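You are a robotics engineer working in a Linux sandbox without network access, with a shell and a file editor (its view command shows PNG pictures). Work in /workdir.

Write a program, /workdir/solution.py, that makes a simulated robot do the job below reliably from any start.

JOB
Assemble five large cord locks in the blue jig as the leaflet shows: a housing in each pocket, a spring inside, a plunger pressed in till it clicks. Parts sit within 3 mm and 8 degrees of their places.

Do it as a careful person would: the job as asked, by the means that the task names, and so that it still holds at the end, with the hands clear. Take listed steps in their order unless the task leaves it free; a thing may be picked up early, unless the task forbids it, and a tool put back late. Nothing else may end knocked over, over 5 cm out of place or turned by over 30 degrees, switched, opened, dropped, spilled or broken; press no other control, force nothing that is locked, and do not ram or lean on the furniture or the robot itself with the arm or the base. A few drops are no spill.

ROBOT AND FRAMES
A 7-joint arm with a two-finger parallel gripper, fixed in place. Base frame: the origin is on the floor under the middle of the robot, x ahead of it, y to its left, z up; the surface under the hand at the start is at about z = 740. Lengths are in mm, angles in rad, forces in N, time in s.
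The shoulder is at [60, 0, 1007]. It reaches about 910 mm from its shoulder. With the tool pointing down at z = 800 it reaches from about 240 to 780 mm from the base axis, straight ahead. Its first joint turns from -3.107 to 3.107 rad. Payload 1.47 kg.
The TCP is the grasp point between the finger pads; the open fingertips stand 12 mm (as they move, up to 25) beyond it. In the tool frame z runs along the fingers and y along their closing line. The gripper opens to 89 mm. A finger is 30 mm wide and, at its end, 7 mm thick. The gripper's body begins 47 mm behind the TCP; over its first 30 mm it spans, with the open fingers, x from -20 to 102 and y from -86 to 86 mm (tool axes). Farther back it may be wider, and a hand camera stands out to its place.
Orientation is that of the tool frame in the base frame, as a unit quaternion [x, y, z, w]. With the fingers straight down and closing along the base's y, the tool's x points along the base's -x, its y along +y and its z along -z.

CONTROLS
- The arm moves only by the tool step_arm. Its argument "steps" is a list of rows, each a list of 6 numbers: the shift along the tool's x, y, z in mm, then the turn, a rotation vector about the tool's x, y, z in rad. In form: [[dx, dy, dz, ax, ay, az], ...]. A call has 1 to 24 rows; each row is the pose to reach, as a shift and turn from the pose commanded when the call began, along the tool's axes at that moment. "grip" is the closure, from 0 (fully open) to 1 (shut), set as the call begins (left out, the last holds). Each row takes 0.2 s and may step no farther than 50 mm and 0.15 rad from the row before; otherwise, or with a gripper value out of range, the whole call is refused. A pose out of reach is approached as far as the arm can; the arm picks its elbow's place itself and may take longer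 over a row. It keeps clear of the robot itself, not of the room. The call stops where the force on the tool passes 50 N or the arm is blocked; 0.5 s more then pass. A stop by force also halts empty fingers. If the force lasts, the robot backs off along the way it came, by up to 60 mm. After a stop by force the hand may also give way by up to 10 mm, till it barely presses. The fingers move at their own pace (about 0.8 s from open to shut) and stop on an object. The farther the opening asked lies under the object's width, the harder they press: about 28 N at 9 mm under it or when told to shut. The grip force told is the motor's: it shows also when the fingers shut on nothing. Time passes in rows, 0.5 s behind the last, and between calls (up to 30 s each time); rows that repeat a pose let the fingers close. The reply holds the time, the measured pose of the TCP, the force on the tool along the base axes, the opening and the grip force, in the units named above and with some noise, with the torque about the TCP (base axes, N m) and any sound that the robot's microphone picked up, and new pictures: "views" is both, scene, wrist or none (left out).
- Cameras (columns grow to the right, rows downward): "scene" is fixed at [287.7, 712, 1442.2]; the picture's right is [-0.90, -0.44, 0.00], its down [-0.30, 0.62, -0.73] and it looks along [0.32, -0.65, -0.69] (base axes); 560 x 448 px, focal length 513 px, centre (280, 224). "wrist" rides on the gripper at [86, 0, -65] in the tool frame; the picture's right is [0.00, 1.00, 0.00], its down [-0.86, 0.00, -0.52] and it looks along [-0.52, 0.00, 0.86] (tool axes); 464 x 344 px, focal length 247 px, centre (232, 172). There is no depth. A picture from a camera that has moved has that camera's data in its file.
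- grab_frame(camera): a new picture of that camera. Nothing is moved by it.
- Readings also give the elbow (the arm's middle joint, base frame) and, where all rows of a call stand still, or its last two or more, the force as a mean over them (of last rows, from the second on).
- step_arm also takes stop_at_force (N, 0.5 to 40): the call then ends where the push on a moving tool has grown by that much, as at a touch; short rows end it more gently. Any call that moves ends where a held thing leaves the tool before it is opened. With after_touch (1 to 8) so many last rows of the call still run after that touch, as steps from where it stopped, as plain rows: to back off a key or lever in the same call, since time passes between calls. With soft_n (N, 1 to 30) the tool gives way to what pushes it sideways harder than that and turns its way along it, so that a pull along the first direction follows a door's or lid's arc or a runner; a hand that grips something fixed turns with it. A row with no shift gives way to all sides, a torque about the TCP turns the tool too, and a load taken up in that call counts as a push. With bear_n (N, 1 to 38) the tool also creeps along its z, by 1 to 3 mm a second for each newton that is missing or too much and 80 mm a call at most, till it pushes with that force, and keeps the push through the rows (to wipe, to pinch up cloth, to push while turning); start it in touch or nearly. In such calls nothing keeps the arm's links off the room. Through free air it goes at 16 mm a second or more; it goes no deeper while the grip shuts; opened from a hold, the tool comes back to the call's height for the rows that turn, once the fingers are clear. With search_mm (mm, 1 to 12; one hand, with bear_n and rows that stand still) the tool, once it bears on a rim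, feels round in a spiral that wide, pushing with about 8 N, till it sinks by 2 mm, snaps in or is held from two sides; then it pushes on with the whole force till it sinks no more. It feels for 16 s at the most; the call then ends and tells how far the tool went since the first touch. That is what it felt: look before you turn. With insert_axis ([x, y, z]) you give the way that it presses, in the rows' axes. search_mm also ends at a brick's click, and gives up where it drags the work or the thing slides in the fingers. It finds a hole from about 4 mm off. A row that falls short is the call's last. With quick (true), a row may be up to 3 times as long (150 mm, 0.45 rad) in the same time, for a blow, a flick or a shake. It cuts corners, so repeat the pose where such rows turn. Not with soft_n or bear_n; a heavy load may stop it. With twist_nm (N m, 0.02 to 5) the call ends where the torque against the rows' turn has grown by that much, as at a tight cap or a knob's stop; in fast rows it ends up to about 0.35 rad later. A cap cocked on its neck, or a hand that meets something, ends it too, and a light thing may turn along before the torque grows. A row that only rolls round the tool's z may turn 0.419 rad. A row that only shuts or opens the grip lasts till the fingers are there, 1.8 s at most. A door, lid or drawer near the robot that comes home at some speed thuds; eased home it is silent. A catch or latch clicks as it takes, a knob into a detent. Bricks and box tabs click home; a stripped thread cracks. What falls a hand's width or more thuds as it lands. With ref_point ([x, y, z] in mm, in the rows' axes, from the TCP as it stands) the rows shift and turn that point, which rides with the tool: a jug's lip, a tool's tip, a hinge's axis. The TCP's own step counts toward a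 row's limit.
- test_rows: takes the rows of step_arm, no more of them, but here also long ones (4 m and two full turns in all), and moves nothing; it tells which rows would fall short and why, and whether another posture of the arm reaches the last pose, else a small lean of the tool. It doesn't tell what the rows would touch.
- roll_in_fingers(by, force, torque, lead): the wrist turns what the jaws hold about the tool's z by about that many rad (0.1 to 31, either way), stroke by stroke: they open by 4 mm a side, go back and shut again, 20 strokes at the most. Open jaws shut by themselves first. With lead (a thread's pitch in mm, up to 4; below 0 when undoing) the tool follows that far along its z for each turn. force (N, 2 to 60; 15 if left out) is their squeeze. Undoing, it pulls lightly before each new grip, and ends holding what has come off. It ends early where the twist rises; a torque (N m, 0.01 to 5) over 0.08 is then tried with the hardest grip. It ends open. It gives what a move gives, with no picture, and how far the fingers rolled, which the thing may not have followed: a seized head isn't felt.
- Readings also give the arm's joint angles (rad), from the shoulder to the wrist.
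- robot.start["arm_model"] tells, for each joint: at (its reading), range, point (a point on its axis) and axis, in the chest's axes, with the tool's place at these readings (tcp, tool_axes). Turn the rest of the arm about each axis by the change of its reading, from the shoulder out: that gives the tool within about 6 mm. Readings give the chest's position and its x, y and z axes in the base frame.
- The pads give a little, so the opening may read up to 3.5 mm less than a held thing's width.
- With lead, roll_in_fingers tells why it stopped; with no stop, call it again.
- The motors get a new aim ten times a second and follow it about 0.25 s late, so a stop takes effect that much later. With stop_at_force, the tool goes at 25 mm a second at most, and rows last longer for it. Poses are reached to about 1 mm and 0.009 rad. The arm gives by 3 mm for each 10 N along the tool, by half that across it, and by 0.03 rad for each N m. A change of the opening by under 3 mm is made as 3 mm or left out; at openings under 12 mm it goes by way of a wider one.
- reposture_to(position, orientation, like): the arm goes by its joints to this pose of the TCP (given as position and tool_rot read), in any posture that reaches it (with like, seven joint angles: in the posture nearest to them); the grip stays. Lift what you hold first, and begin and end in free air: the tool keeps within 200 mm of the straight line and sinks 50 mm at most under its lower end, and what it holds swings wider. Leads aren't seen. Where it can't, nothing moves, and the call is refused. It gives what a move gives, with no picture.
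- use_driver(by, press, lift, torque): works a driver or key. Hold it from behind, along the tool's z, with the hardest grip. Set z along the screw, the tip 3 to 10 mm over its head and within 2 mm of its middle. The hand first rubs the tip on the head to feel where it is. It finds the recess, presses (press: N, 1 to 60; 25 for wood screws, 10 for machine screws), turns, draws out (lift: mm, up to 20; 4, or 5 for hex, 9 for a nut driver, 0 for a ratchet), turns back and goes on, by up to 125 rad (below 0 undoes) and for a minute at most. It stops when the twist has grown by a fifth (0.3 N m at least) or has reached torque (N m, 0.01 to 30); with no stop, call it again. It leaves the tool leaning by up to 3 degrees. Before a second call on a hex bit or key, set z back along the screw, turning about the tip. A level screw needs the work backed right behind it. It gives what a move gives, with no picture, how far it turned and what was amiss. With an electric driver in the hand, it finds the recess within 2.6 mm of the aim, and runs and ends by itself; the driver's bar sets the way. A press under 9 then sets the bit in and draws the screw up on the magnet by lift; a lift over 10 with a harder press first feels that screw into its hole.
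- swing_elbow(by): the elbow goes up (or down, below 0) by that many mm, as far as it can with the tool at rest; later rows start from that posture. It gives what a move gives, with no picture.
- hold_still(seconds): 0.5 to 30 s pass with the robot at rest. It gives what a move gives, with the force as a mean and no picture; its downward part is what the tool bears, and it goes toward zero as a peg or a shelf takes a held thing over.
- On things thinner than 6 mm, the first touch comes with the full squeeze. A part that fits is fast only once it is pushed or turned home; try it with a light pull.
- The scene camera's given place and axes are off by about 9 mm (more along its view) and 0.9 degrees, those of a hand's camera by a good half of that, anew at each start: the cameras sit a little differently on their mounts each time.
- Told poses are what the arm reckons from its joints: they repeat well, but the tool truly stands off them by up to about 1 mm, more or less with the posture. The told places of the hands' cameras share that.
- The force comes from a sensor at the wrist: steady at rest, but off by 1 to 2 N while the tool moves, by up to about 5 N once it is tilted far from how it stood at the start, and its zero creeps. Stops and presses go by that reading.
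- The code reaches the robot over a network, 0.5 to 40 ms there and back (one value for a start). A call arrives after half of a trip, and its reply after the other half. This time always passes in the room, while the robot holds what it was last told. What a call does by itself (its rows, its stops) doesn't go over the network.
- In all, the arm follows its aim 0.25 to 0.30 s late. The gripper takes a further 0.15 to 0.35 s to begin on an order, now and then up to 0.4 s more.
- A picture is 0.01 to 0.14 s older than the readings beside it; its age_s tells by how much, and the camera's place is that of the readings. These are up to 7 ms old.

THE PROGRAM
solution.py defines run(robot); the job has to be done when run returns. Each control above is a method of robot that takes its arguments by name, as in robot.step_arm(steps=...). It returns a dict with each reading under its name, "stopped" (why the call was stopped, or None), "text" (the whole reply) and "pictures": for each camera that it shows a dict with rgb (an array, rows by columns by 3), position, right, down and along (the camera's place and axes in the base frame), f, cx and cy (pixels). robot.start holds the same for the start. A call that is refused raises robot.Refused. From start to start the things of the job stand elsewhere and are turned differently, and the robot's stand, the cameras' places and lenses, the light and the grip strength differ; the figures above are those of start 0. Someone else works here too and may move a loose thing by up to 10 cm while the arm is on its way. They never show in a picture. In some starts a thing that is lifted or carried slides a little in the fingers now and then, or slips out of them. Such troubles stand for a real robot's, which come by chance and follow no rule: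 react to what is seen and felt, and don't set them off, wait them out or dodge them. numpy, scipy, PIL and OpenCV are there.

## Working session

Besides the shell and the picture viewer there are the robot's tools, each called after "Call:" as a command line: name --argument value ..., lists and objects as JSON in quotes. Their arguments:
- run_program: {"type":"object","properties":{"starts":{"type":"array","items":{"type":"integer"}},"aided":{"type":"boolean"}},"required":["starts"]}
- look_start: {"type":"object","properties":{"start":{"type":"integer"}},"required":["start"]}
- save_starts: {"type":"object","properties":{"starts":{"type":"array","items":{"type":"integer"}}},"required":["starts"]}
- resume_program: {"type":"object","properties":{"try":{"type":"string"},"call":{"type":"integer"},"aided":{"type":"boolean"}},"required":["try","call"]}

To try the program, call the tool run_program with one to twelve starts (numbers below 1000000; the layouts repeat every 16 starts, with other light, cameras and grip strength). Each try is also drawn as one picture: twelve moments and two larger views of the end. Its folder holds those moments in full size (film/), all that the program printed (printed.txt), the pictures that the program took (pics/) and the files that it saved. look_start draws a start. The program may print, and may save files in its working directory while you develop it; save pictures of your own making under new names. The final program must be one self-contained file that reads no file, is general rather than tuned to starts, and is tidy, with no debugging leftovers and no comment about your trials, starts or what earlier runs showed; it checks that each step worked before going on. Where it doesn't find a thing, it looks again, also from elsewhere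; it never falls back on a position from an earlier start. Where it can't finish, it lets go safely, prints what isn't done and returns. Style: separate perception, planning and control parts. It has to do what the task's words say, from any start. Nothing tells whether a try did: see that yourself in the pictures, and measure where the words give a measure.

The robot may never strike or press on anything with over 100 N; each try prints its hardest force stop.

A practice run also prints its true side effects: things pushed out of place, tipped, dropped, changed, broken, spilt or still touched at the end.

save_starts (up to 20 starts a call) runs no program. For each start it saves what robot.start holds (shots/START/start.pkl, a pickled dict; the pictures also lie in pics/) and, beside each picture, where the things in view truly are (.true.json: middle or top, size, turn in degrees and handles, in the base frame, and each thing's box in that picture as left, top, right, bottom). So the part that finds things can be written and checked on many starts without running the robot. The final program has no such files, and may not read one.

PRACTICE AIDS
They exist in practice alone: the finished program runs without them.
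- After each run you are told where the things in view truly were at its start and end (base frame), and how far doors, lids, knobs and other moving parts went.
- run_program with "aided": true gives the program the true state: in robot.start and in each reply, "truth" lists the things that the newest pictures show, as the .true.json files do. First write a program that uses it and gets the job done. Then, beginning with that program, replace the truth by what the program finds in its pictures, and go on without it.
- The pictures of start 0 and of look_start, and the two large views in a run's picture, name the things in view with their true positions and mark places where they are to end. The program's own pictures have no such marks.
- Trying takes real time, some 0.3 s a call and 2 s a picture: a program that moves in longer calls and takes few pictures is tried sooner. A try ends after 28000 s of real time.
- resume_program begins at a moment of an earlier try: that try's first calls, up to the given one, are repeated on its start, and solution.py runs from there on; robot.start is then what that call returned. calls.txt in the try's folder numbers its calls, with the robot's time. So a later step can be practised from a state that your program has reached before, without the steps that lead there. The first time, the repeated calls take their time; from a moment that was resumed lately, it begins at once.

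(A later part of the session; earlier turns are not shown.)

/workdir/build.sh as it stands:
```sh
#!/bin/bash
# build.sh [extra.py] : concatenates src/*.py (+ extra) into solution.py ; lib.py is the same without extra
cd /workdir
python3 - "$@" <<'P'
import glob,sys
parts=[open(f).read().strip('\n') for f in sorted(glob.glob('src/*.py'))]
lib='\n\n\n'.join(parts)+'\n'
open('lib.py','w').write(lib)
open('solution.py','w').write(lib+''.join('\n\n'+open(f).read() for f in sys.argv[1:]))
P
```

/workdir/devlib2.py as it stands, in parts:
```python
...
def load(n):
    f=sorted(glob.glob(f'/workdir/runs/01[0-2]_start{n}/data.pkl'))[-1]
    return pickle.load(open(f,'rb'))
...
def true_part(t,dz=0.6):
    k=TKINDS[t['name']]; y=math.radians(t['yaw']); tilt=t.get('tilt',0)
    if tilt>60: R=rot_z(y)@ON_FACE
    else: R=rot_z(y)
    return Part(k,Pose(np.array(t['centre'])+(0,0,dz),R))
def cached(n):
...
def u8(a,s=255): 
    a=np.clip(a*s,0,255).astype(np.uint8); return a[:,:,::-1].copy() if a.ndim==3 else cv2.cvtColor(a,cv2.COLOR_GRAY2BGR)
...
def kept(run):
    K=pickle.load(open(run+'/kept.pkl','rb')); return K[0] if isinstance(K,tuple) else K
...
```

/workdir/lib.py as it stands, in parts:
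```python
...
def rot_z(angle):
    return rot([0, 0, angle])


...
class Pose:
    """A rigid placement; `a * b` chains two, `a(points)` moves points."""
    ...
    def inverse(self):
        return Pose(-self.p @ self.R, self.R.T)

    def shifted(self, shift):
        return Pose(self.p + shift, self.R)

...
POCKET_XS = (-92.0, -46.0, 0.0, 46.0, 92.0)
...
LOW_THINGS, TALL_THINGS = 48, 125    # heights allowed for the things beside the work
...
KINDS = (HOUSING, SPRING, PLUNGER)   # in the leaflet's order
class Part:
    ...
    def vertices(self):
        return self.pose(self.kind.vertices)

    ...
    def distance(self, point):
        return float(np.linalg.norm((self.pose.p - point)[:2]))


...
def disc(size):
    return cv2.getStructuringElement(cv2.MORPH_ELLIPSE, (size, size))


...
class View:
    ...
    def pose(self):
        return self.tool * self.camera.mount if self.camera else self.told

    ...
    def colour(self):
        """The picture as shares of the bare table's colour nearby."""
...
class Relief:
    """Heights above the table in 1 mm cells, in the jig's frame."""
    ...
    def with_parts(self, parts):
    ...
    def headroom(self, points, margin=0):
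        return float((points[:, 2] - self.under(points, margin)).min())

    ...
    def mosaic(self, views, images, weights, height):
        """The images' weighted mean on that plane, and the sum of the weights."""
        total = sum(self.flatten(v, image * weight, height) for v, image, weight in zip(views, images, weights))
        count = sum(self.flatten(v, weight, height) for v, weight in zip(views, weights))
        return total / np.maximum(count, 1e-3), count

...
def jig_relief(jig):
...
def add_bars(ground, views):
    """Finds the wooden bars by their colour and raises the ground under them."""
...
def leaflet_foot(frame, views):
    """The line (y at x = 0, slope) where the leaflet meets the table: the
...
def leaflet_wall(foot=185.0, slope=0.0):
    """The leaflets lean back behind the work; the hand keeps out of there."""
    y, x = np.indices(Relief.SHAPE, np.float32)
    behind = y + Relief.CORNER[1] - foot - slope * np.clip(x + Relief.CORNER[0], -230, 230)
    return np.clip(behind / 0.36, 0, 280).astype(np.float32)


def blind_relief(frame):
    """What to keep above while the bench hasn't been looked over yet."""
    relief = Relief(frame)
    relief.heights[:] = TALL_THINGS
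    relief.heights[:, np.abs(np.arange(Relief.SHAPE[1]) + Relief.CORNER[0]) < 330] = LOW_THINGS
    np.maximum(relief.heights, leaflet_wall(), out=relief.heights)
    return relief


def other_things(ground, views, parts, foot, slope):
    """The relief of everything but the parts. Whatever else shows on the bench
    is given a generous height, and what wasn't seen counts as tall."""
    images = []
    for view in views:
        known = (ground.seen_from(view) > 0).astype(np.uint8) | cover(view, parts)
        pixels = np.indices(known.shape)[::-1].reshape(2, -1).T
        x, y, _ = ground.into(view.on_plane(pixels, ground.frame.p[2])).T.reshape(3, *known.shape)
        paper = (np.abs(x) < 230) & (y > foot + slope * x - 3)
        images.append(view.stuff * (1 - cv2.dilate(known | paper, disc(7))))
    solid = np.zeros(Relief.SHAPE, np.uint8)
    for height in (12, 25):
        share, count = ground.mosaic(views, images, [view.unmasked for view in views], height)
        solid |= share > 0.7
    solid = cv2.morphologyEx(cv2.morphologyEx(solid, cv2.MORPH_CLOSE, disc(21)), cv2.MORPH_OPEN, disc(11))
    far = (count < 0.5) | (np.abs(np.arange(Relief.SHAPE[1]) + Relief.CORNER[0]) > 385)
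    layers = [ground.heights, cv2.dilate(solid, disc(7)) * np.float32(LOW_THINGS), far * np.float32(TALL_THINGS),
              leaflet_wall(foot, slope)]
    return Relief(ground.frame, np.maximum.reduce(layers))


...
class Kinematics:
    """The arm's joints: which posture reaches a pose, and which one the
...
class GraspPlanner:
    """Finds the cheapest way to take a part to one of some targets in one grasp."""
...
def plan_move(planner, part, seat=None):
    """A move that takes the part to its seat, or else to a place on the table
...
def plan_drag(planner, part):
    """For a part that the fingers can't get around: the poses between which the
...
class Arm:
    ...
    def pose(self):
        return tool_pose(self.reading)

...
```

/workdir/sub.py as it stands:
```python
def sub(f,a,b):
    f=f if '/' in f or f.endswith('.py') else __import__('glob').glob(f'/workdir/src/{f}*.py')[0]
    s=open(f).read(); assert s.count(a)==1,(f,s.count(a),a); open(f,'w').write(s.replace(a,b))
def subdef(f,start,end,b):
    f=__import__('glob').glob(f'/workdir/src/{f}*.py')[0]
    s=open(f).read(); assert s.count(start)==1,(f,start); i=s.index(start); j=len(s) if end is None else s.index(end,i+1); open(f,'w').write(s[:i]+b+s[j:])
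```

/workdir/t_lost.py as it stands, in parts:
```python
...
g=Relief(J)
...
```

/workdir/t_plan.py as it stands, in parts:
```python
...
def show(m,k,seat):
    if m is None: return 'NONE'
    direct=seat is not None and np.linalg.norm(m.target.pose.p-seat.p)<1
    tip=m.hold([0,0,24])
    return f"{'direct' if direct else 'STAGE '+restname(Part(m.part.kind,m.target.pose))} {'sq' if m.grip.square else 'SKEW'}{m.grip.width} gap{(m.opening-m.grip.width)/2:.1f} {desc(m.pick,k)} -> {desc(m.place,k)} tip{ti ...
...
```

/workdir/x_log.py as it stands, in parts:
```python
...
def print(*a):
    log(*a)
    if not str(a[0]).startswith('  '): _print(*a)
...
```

View /workdir/v/a.png

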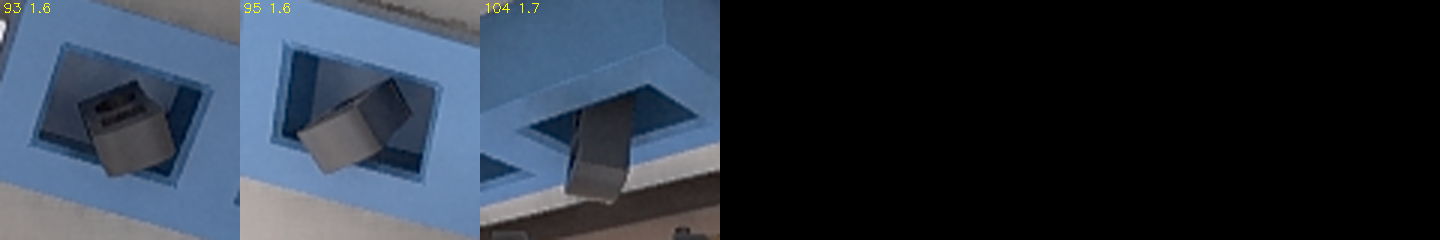

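```bash
cd /workdir && cat t_slips.py; ls runs | tr '\n' ' '; ls runs/020_start99; grep -h "gone from" -A1 runs/01[4-9]_*/log.txt runs/020_*/log.txt | cut -c1-200 | head -80
```

```text
from devlib2 import *
import sys
for run in sys.argv[1:]:
    L=open(run+'/log.txt').read()
    if 'slipped' not in L: continue
    K,T=pickle.load(open(run+'/kept.pkl','rb')); J=Pose(*K[0]['jig']).inverse(); tg=0
    for i,(m,k,a) in enumerate(T[1:],1):
        if isinstance(a,str): continue
        if k.get('grip')==1 and a['opening']>4: tg=a['time_s']; pg=np.array(a['position']); w=a['opening']; held=True
        elif 'grip' in k: held=False
        elif tg and held and (a['opening']<4 or 'left the' in str(a['stopped'])):
            held=False; print(run[5:],f"t{a['time_s']:.0f} dt{a['time_s']-tg:.1f} w{w}",m,'from',J(pg).round(),'at',J(np.array(a['position'])).round())
002_start0 003_start0 004_start0 005_start0 006_start0 007_start0 008_start0 009_start0 009_start9 010_start0 010_start11 010_start4 010_start9 011_start1 011_start10 011_start12 011_start13 011_start14 011_start2 011_start3 011_start5 011_start6 011_start7 011_start8 011_start9 012_start15 013_start0 014_start1 014_start2 014_start3 014_start4 015_start0 016_start10 016_start11 016_start12 016_start13 016_start14 016_start15 016_start3 016_start5 016_start6 016_start7 016_start8 016_start9 017_start7 018_start0 018_start1 018_start10 018_start11 018_start13 018_start14 018_start15 018_start2 018_start4 018_start6 018_start7 018_start9 019_start0 020_start0 020_start1 020_start100 020_start101 020_start102 020_start104 020_start106 020_start108 020_start111 020_start2 020_start9 020_start99 calls.txt
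film
film.png
kept.pkl
log.txt
pics
printed.txt
solution.py
   798 plunger: it is gone from its place; looking again
   809 near ((plunger [512.19,148.77,745.14] 0.91))
--
   166 housing: it is gone from its place; looking again
   175 near ((housing [731.83,127.33,758.83] 1.02) (plunger [588.36,164.3,745.11] 0.95) (spring [593.15,200.23,749.78] 0.68) (housing [676.06,142.46,758.8] 0.51))
--
   258 housing: it is gone from its place; looking again
   265 near ((plunger [588.45,164.23,745.09] 0.93) (spring [593.16,200.08,749.77] 0.79) (housing [676.06,142.47,758.79] 0.52))
--
   127 Pocket 2, housing: it is gone from its place; looking again.
   135 near ((housing [532.42,-426.81,758.28] 0.55) (spring [636.42,-438.76,749.3] 0.48))
--
   518 Pocket 5, spring: it is gone from its place; looking again.
   529 near ((plunger [644.9,129.93,745.03] 0.92))
--
   635 Pocket 5, spring: it is gone from its place; looking again.
   642 near ((plunger [792.11,-24.62,745.05] 0.92) (spring [894.53,177.82,745.14] 0.20))
--
   656 Pocket 5, spring: it is gone from its place; looking again.
   665 near ((spring [891.13,169.46,749.74] 0.22))
--
   677 Pocket 5, spring: it is gone from its place; looking again.
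   689 near ((spring [890.93,168.07,749.74] 0.19))
--
   702 Pocket 5, spring: it is gone from its place; looking again.
   711 near ((spring [891.02,169.22,749.73] 0.20))
--
   725 Pocket 5, spring: it is gone from its place; looking again.
   734 near ((spring [890.55,167.66,749.74] 0.19))
--
   747 Pocket 5, spring: it is gone from its place; looking again.
   756 near ((spring [891.39,169.59,749.73] 0.22))
--
   746 Pocket 3, plunger: it is gone from its place; looking again.
   754 near ((plunger [566.2,153.15,747.47] 0.85))
--
   594 Pocket 2, plunger: it is gone from its place; looking again.
   606 near ((plunger [573.79,287.52,745.02] 0.98) (plunger [719.03,331.75,744.96] 0.95))
--
  1437 Pocket 2, plunger: it is gone from its place; looking again.
  1446 near ((plunger [436.61,185.34,747.4] 0.89))
--
   891 Pocket 1, plunger: it is gone from its place; looking again.
   901 near ((plunger [411.46,145.09,744.87] 0.87))
--
   698 Pocket 5, spring: it is gone from its place; looking again.
   709 near ()
--
   125 Pocket 2, housing: it is gone from its place; looking again.
   133 near ((housing [532.87,-426.97,758.33] 0.56) (spring [636.26,-438.98,749.32] 0.54))
--
   672 Pocket 3, plunger: it is gone from its place; looking again.
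   682 near ((plunger [763.82,-118.52,744.95] 0.93))
--
   768 Pocket 4, plunger: it is gone from its place; looking again.
   777 near ((plunger [642.88,63.01,744.99] 0.94))
--
   455 Pocket 2, spring: it is gone from its place; looking again.
   466 near ((plunger [487.98,286.29,745.24] 1.03) (plunger [632.35,231.39,745.24] 0.76) (spring [591.22,250.66,771.93] 0.47))
--
   661 Pocket 4, spring: it is gone from its place; looking again.
   670 near ((plunger [488.0,286.24,745.23] 1.04) (plunger [632.25,231.41,745.24] 0.73) (spring [591.35,250.48,771.94] 0.51))
--
   717 Pocket 5, spring: it is gone from its place; looking again.
   726 near ((plunger [487.93,286.31,745.2] 1.03) (plunger [632.35,231.49,745.2] 0.74) (spring [590.97,250.42,771.92] 0.51))
--
   830 Pocket 5, spring: it is gone from its place; looking again.
   840 near ((plunger [487.84,286.03,745.15] 1.03) (spring [591.33,250.58,771.92] 0.44))
--
   911 Pocket 5, spring: it is gone from its place; looking again.
   921 near ((plunger [487.8,286.24,745.13] 1.03) (spring [590.91,250.56,771.92] 0.55))
--
   992 Pocket 5, spring: it is gone from its place; looking again.
  1000 near ((plunger [487.8,286.25,745.25] 1.02) (spring [590.72,250.5,771.92] 0.54))
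--
  1070 Pocket 5, spring: it is gone from its place; looking again.
  1078 near ((plunger [488.03,286.21,745.2] 1.04) (spring [590.95,250.52,771.92] 0.57))
--
  1092 Pocket 5, spring: it is gone from its place; looking again.
  1101 near ((plunger [488.05,286.24,745.21] 1.03) (spring [591.11,250.45,771.94] 0.54))
```

```bash
cd /workdir && cat > t_moved.py <<'P'
from devlib2 import *
import sys
for run in sys.argv[1:]:
    try: K,T=pickle.load(open(run+'/kept.pkl','rb')); J=Pose(*K[0]['jig']).inverse()
    except Exception: continue
    n=int(run.split('start')[-1])%16; S=[(t['name'],np.array(t['centre'],float)) for t in load(n)['things']]
    picks=[np.array(a['position']) for m,k,a in T[1:] if not isinstance(a,str) and k.get('grip')==1 and a['opening']>4]
    unpicked=[(nm,c) for nm,c in S if all(np.linalg.norm((c-p)[:2])>26 for p in picks)]
    seen=list(S); out=[]
    for m,k,a in T[1:]:
        if isinstance(a,str): continue
        for t in a.get('truth') or []:
            c=np.array(t['centre'],float)
            if t['name'].startswith('large ') and c[2]<775 and np.linalg.norm(c-a['position'])>45 and not np.all(np.abs(J(c)[:2])<(120,12)) and all(nm!=t['name'] or np.linalg.norm((c-o)[:2])>12 for nm,o in seen):
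                seen.append((t['name'],c))
                for nm,o in unpicked:
                    if nm==t['name'] and np.linalg.norm((c-o)[:2])<110: out.append(f"t{a['time_s']:.0f} {nm[6:]} {J(o).round()} -> {J(c).round()} d{np.linalg.norm((c-o)[:2]):.0f} tilt{t['tilt']}"); break
    if out: print(run[5:],out[:2])
P
python3 t_moved.py runs/01[468]_* runs/020_*
```

```text
016_start11 ['t752 spring [  39. -190.    8.] -> [ 120. -180.    8.] d82 tilt0']
016_start5 ['t593 plunger [-156.   36.    4.] -> [-202.   81.    4.] d64 tilt90']
018_start4 ['t193 spring [ -43. -102.    8.] -> [ 39. -78.   3.] d85 tilt90', 't391 spring [ -43. -102.    8.] -> [  -9. -201.    3.] d105 tilt90']
020_start100 ['t620 plunger [-129. -134.    5.] -> [-138. -125.    5.] d13 tilt90', 't621 plunger [-129. -134.    5.] -> [-198.  -65.    5.] d97 tilt90']
020_start101 ['t1082 plunger [162. -44.   4.] -> [ 136. -114.    4.] d75 tilt90', 't1205 plunger [23. 40.  4.] -> [ -7. 116.   9.] d82 tilt56']
020_start104 ['t822 plunger [-113. -102.    4.] -> [-111. -156.    4.] d54 tilt90', 't823 plunger [-113. -102.    4.] -> [-110. -178.    4.] d76 tilt90']
020_start99 ['t1643 plunger [235.  97.   5.] -> [259. 166.   5.] d73 tilt90', 't1643 plunger [235.  97.   5.] -> [268. 191.   5.] d100 tilt90']
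```

```bash
cd /workdir && cat t_lost.py; python3 - <<'P'
from sub import *
sub('24','''    far = (count < 0.5) | (np.abs(np.arange(Relief.SHAPE[1]) + Relief.CORNER[0]) > 385)
    layers = [ground.heights, cv2.dilate(solid, disc(7)) * np.float32(LOW_THINGS), far * np.float32(TALL_THINGS),
              leaflet_wall(foot, slope)]''','''    unknown = (count < 0.5) | (np.abs(np.arange(Relief.SHAPE[1]) + Relief.CORNER[0]) > 385)
    layers = [ground.heights, cv2.dilate(solid, disc(7)) * np.float32(LOW_THINGS), unknown * blind_heights(),
              leaflet_wall(foot, slope)]''')
subdef('24','def blind_relief(frame):','def other_things','''def blind_heights():
    """What to allow for where the bench hasn't been seen."""
    beside_work = np.abs(np.arange(Relief.SHAPE[1]) + Relief.CORNER[0]) > 330
    return np.where(beside_work, TALL_THINGS, LOW_THINGS).astype(np.float32)


def blind_relief(frame):
    return Relief(frame, np.maximum(blind_heights(), leaflet_wall()))


''')
sub('24','is given a generous height, and what wasn\'t seen counts as tall."""','is given a generous height, and so is what wasn\'t seen."""')
P
./build.sh x_log.py; cat > t_maps.py <<'P'
from devlib2 import *
import sys
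ims=[]
for n in map(int,sys.argv[1:]):
    D,V,cam,k,jig=cached(n); g=jig_relief(jig); S=V['survey']+V['jig'][:7]; bars=add_bars(g,S)
    P=[true_part(t,jig.p[2]-740) for t in D['things']]
    ob=other_things(g,S,P,*leaflet_foot(jig,S)); h=ob.with_parts(P).heights
    pickle.dump((ob.heights,jig.p,jig.R),open(f'v/ob{n}.pkl','wb'))
    mo=np.dstack([g.mosaic(S,[v.colour[...,c] for v in S],[v.unmasked for v in S],0)[0] for c in range(3)])
    im=u8(mo,170); im[...,2]=np.where(h>30,np.clip(im[...,2]*0.5+h,0,255),im[...,2]); e=cv2.Canny(np.clip(h*8,0,255).astype(np.uint8),30,60); im[e>0]=(0,255,255)
    ims.append(cv2.resize(im[::-1],None,fx=0.75,fy=0.75,interpolation=cv2.INTER_AREA))
cv2.imwrite('v/a.png',np.vstack([np.hstack(ims[i:i+2]) for i in range(0,len(ims),2)]))
P
python3 t_maps.py 3 9 5 15
```

```text
from replay import *
rn,t,kind=sys.argv[1],float(sys.argv[2]),sys.argv[3]
job,G=replay('runs/'+rn,t,quiet=True)
import pickle
from devlib2 import *
b=job.bench; J=Pose(b.jig.p,b.jig.R)
part=[p for p in b.loose if p.kind.name==kind][0]
rel=Relief(J,b.relief(without=part).heights)
pickle.dump(((J.p,J.R),rel.heights,(part.pose.p,part.pose.R)),open('v/lost.pkl','wb'))
im=cv2.applyColorMap(np.clip(rel.heights*4,0,255).astype(np.uint8),cv2.COLORMAP_JET)
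paint=np.zeros(rel.SHAPE,np.float32); paint_hull(paint,rel.into(part.vertices)[:,:2]-rel.CORNER,1); im[paint>0]=255
V,_=tape_views('runs/'+rn,t-20,t+110); 
g=Relief(J)
cols=[g.mosaic(V,[v.rgb[...,c].astype(np.float32) for v in V],[v.unmasked for v in V],0)[0] for c in (2,1,0)]
mos=np.clip(np.dstack(cols),0,255).astype(np.uint8)
cv2.imwrite('v/a.png',np.vstack([im[::-1][:450],mos[::-1][:450]]))
print(rel.into(part.pose.p))
```

View /workdir/v/a.png

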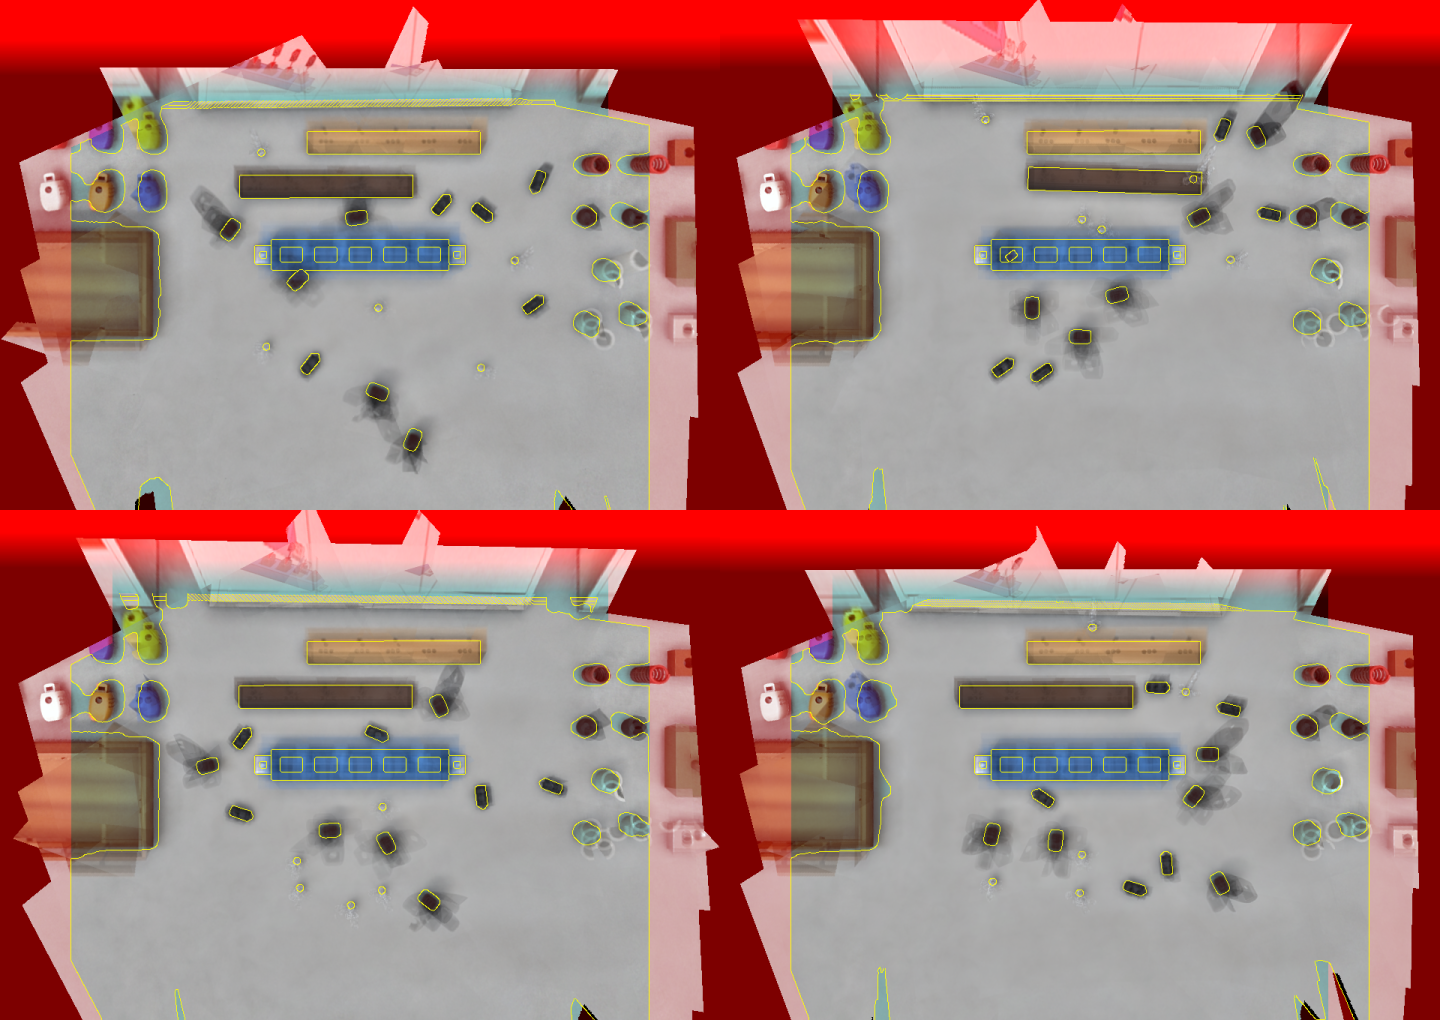

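```bash
cd /workdir && (python3 t_maps.py 0 1 2 4 6 7 & python3 t_maps.py 8 10 11 12 13 14; wait) && cat > t_mc.py <<'P'
from devlib2 import *
from t_plan import show
import sys
res=collections.Counter()
for n in map(int,sys.argv[1:]):
    D=load(n); k=Kinematics(D['start']); H,p,R=pickle.load(open(f'v/ob{n}.pkl','rb')); jig=Pose(p,R); ob=Relief(jig,H); inv=jig.inverse()
    P=[true_part(t,jig.p[2]-740-(0.6 if t.get('tilt',0)>60 and 'plunger' in t['name'] else 0)) for t in D['things']]
    rnd=np.random.default_rng(n)
    for q in P:
        if q.vertices[:,2].min()>jig.p[2]+3: continue
        stage=KINDS.index(q.kind)
        rest=[o for o in P if o is not q and KINDS.index(o.kind)>=stage and (o.kind is not q.kind or rnd.random()<0.5)]
        seated=[Part(kk,jig*Pose([x,0,kk.seat])) for x in POCKET_XS for kk in KINDS[:stage]]
        rel=ob.with_parts(rest+seated)
        for _ in range(4):
            d=rot_z(rnd.uniform(0,6.28))[:,0]; L=rnd.uniform(60,100); s=0
            while s<L and rel.headroom(q.vertices+d*(s+2),0)>-1.5: s+=2
            m=Part(q.kind,q.pose.shifted(d*s)); hit=s<L
            if s<6: continue
            if rel.headroom(m.vertices,30)>-1.5 and m.distance(k.shoulder)<750: res['easy']+=1; continue
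            pl=GraspPlanner(k,rel); mv=plan_move(pl,m,jig*Pose([0,0,q.kind.seat]))
            out='ok' if mv is not None and mv.cost<2.6 else 'costly' if mv is not None else 'drag' if m.lying and plan_drag(pl,m) else 'FAIL'
            res[out,hit]+=1
            if out!='ok': print(n,q.kind.name[0],inv(m.pose.p).round().astype(int),f'r{m.distance(k.shoulder):.0f}','hit' if hit else 'free',out,show(mv,k,None) if mv else '',flush=True)
print(res)
P
(timeout 560 python3 t_mc.py 0 1 2 3 4 5 6 7 > /tmp/mc1 & timeout 560 python3 t_mc.py 8 9 10 11 12 13 14 15 > /tmp/mc2; wait); cat /tmp/mc1 /tmp/mc2 | cut -c1-150
```

```text
Still running in the background as job /tmp/bash_jobs.1000/2b883f8ec1e3 (pid 6773).
```

```bash
cat /tmp/mc1 /tmp/mc2 | cut -c1-140
```

```text
0 p [278 -43   4] r546 free costly STAGE on its face SKEW30.3 gap2.5 tilt  -0 yaw   69 -> tilt  -0 yaw  -66 tip[-11.  -3.  -4.] drop0.0 cost
0 p [56 66  4] r657 hit costly STAGE on its face SKEW30.3 gap5.0 tilt   0 yaw   -4 -> tilt   0 yaw  -23 tip[ 7. -3. -2.] drop0.0 cost2.67
0 p [59 31  4] r623 hit costly STAGE on its face SKEW30.3 gap2.0 tilt   0 yaw   -4 -> tilt   0 yaw  -23 tip[-7. -3.  4.] drop0.0 cost3.68
0 p [-35 -33   4] r588 hit costly STAGE on its face SKEW30.3 gap5.0 tilt  -0 yaw  -18 -> tilt   0 yaw  -68 tip[ 7. -3.  4.] drop0.0 cost2.81
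0 p [-61 -32   4] r598 hit costly STAGE on its face SKEW30.3 gap5.0 tilt  -0 yaw  -20 -> tilt   0 yaw  -68 tip[ 7. -3.  4.] drop0.0 cost2.81
1 h [-244   22   18] r765 free FAIL 
1 p [22 32  4] r646 hit costly STAGE on its face SKEW30.3 gap5.0 tilt  -0 yaw  -17 -> tilt  -0 yaw   66 tip[ 7. -3. -2.] drop0.0 cost2.75
1 p [84 31  4] r628 hit costly STAGE on its face SKEW30.3 gap5.0 tilt  -0 yaw  -12 -> tilt  -0 yaw   66 tip[ 7. -3. -2.] drop0.0 cost2.75
1 p [-100   33    4] r696 hit costly STAGE on its face SKEW30.3 gap5.0 tilt  -0 yaw  -25 -> tilt  -0 yaw  -66 tip[-7. -3. -2.] drop0.0 cost2
1 p [-108   34    4] r700 hit costly STAGE on its face SKEW30.8 gap2.5 tilt  10 yaw   -4 -> tilt  10 yaw  -44 tip[-12.  -1.   0.] drop0.0 co
2 h [-246  134   18] r789 hit FAIL 
2 p [-171  189    4] r800 hit drag 
2 p [-231  187    4] r826 hit drag 
3 p [274 114   4] r720 hit costly STAGE on its face sq13.7 gap1.3 tilt   0 yaw  172 -> tilt   0 yaw  -87 tip[ -0.  -3. -22.] drop0.0 cost4.5
4 s [-100  115    4] r770 hit drag 
4 p [254 201   4] r781 hit FAIL 
4 p [209 213   4] r793 hit drag 
4 p [146 167   4] r752 hit drag 
4 p [146 178   4] r763 hit drag 
4 p [-140  211    4] r874 hit costly STAGE upright sq13.7 gap5.0 tilt  60 yaw   31 -> tilt -30 yaw  158 tip[-0. 10.  3.] drop0.0 cost3.33
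4 p [-178  213    4] r891 hit FAIL 
4 p [-156  212    4] r881 hit FAIL 
4 p [-149  212    4] r878 hit drag 
5 p [30 31  4] r618 hit costly STAGE on its face SKEW30.3 gap5.0 tilt   0 yaw   -9 -> tilt   0 yaw  -23 tip[-7. -3.  4.] drop0.0 cost2.76
5 p [10 31  4] r622 hit costly STAGE on its face SKEW30.3 gap5.0 tilt   0 yaw  -11 -> tilt   0 yaw  -23 tip[-7. -3.  4.] drop0.0 cost2.76
5 p [18 32  4] r621 hit costly STAGE on its face SKEW30.3 gap5.0 tilt   0 yaw  -10 -> tilt   0 yaw  -23 tip[-7. -3.  4.] drop0.0 cost2.76
5 p [303 -35   4] r571 hit FAIL 
5 p [-248   71    4] r752 hit FAIL 
6 s [-256  173    9] r779 hit FAIL 
6 p [ 38 193   4] r723 hit drag 
6 p [ 74 189   4] r718 free costly STAGE on its face sq13.7 gap5.0 tilt  50 yaw  -66 -> tilt   6 yaw    0 tip[-0.  9. -0.] drop0.0 cost2.63
6 p [-67 183   4] r728 free costly STAGE on its face SKEW26.5 gap5.0 tilt -10 yaw  149 -> tilt -10 yaw  -45 tip[-2. -1. -0.] drop0.0 cost3.2
6 p [  2 192   4] r726 hit costly STAGE on its face sq13.7 gap2.5 tilt  50 yaw  -72 -> tilt   6 yaw    0 tip[-0.  9. -2.] drop0.0 cost3.31
6 p [-254  -15    4] r614 hit FAIL 
6 p [222 194   4] r738 hit drag 
6 p [65 35  4] r565 hit FAIL 
6 s [ 32 114   4] r645 free costly STAGE on its face sq8.8 gap5.0 tilt   0 yaw  -22 -> tilt   0 yaw    0 tip[  0.  -3. -12.] drop0.0 cost3.3
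7 s [-264  -55    9] r617 hit costly STAGE upright sq8.8 gap1.3 tilt  30 yaw   52 -> tilt  30 yaw  -93 tip[  0. -10.  -0.] drop0.1 cost3.43
7 p [306  10   4] r569 free drag 
8 h [312  30  18] r623 hit FAIL 
8 p [187 170   4] r749 free costly STAGE on its face SKEW30.8 gap2.5 tilt  20 yaw    1 -> tilt  20 yaw  -45 tip[-12.   2.  -0.] drop0.0 cost
8 p [210 137   4] r717 hit costly STAGE on its face SKEW26.5 gap5.0 tilt  10 yaw  -42 -> tilt  10 yaw  -91 tip[ 1. -1.  3.] drop0.0 cost2.74
8 p [268 134   4] r718 free costly STAGE upright sq13.7 gap5.0 tilt -35 yaw   97 -> tilt  55 yaw  -18 tip[-0.  6.  1.] drop4.1 cost2.60
8 p [301 177   4] r766 free FAIL 
8 p [164 168   4] r747 hit costly STAGE on its face sq13.7 gap2.5 tilt -20 yaw -161 -> tilt -20 yaw   -0 tip[ -0.   2. -23.] drop0.0 cost2.9
8 p [173 150   4] r729 hit costly STAGE upright sq13.7 gap1.3 tilt  55 yaw   21 -> tilt -35 yaw  162 tip[-0. 10.  3.] drop0.0 cost3.24
8 s [-251  206    9] r895 free FAIL 
9 h [230 192  18] r852 hit costly STAGE upright sq17.9 gap5.0 tilt  50 yaw   38 -> tilt  50 yaw   84 tip[4. 0. 8.] drop2.8 cost2.68
9 h [280 193  18] r862 hit FAIL 
9 p [266 128   4] r796 free drag 
9 p [172 152   4] r803 hit costly STAGE on its face sq13.7 gap1.3 tilt  35 yaw  -17 -> tilt  35 yaw   -0 tip[ 0.  8. 26.] drop0.0 cost4.04
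9 p [262  50   4] r719 hit costly STAGE on its face sq13.7 gap5.0 tilt   0 yaw  -90 -> tilt   0 yaw    0 tip[ 0. -2. -8.] drop0.0 cost3.05
10 p [ 89 -30   4] r588 free costly STAGE on its face SKEW30.8 gap2.5 tilt   0 yaw    7 -> tilt   0 yaw  -46 tip[12. -3.  0.] drop0.0 cost2.
11 p [-59 -33   4] r612 hit costly STAGE on its face SKEW30.3 gap2.5 tilt  -0 yaw  -21 -> tilt  -0 yaw   68 tip[-7. -3.  4.] drop0.0 cost3.1
11 p [-239   71    4] r769 hit FAIL 
11 p [-206  112    4] r795 free costly STAGE on its face SKEW30.8 gap5.0 tilt  30 yaw   -2 -> tilt  30 yaw  -90 tip[-12.   4.   0.] drop0.0 
11 p [261 108   4] r760 free costly STAGE on its face SKEW26.5 gap2.5 tilt  20 yaw  -37 -> tilt  20 yaw   90 tip[ 6.  2. -4.] drop0.0 cost3.
11 p [-246  108    4] r807 free FAIL 
11 p [-167  114    4] r784 hit costly STAGE on its face SKEW30.3 gap2.5 tilt  20 yaw    3 -> tilt  20 yaw  -68 tip[-6.  2.  3.] drop0.0 cost
11 p [-125  114    4] r772 hit costly STAGE on its face SKEW30.8 gap2.0 tilt  20 yaw  -16 -> tilt  20 yaw  -45 tip[-12.   2.  -0.] drop0.0 c
11 p [-254  127    4] r827 hit FAIL 
12 h [285 173  18] r813 hit FAIL 
12 p [-153  200    4] r791 hit drag 
12 p [-183  200    4] r796 hit drag 
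12 p [-138  199    4] r788 hit drag 
12 p [-87 -33   4] r551 hit costly STAGE on its face SKEW30.3 gap5.0 tilt   0 yaw    1 -> tilt   0 yaw  -22 tip[-9. -3. -3.] drop0.0 cost2.7
12 p [-252  -41    4] r586 hit costly STAGE on its face sq13.7 gap2.0 tilt  60 yaw   31 -> tilt  16 yaw   90 tip[-0. 10.  5.] drop0.0 cost4.
12 p [-252   10    4] r634 hit costly STAGE on its face sq13.7 gap2.5 tilt  60 yaw   33 -> tilt  16 yaw   90 tip[-0. 10.  3.] drop0.0 cost3.
13 p [-63  33   4] r581 hit costly STAGE on its face SKEW30.3 gap5.0 tilt  -0 yaw   -8 -> tilt  -0 yaw  -22 tip[-9. -3. -3.] drop0.0 cost2.7
13 p [-76  33   4] r584 hit costly STAGE on its face SKEW30.3 gap5.0 tilt  -0 yaw   -9 -> tilt  -0 yaw  -22 tip[-9. -3. -3.] drop0.0 cost2.7
13 p [-100   33    4] r591 hit costly STAGE on its face SKEW30.3 gap5.0 tilt  -0 yaw  -12 -> tilt  -0 yaw  -22 tip[-7. -3. -2.] drop0.0 cost
14 s [-123  209    9] r741 hit costly STAGE upright sq8.8 gap1.3 tilt  30 yaw    4 -> tilt  30 yaw   93 tip[ 0. 10. -0.] drop0.1 cost3.32
14 p [ -3 202   4] r751 hit drag 
14 p [-26 203   4] r747 hit costly STAGE on its face sq13.7 gap2.5 tilt  50 yaw   72 -> tilt   6 yaw  -45 tip[-0.  9.  2.] drop0.0 cost4.48
14 p [279  38   4] r724 hit FAIL 
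```

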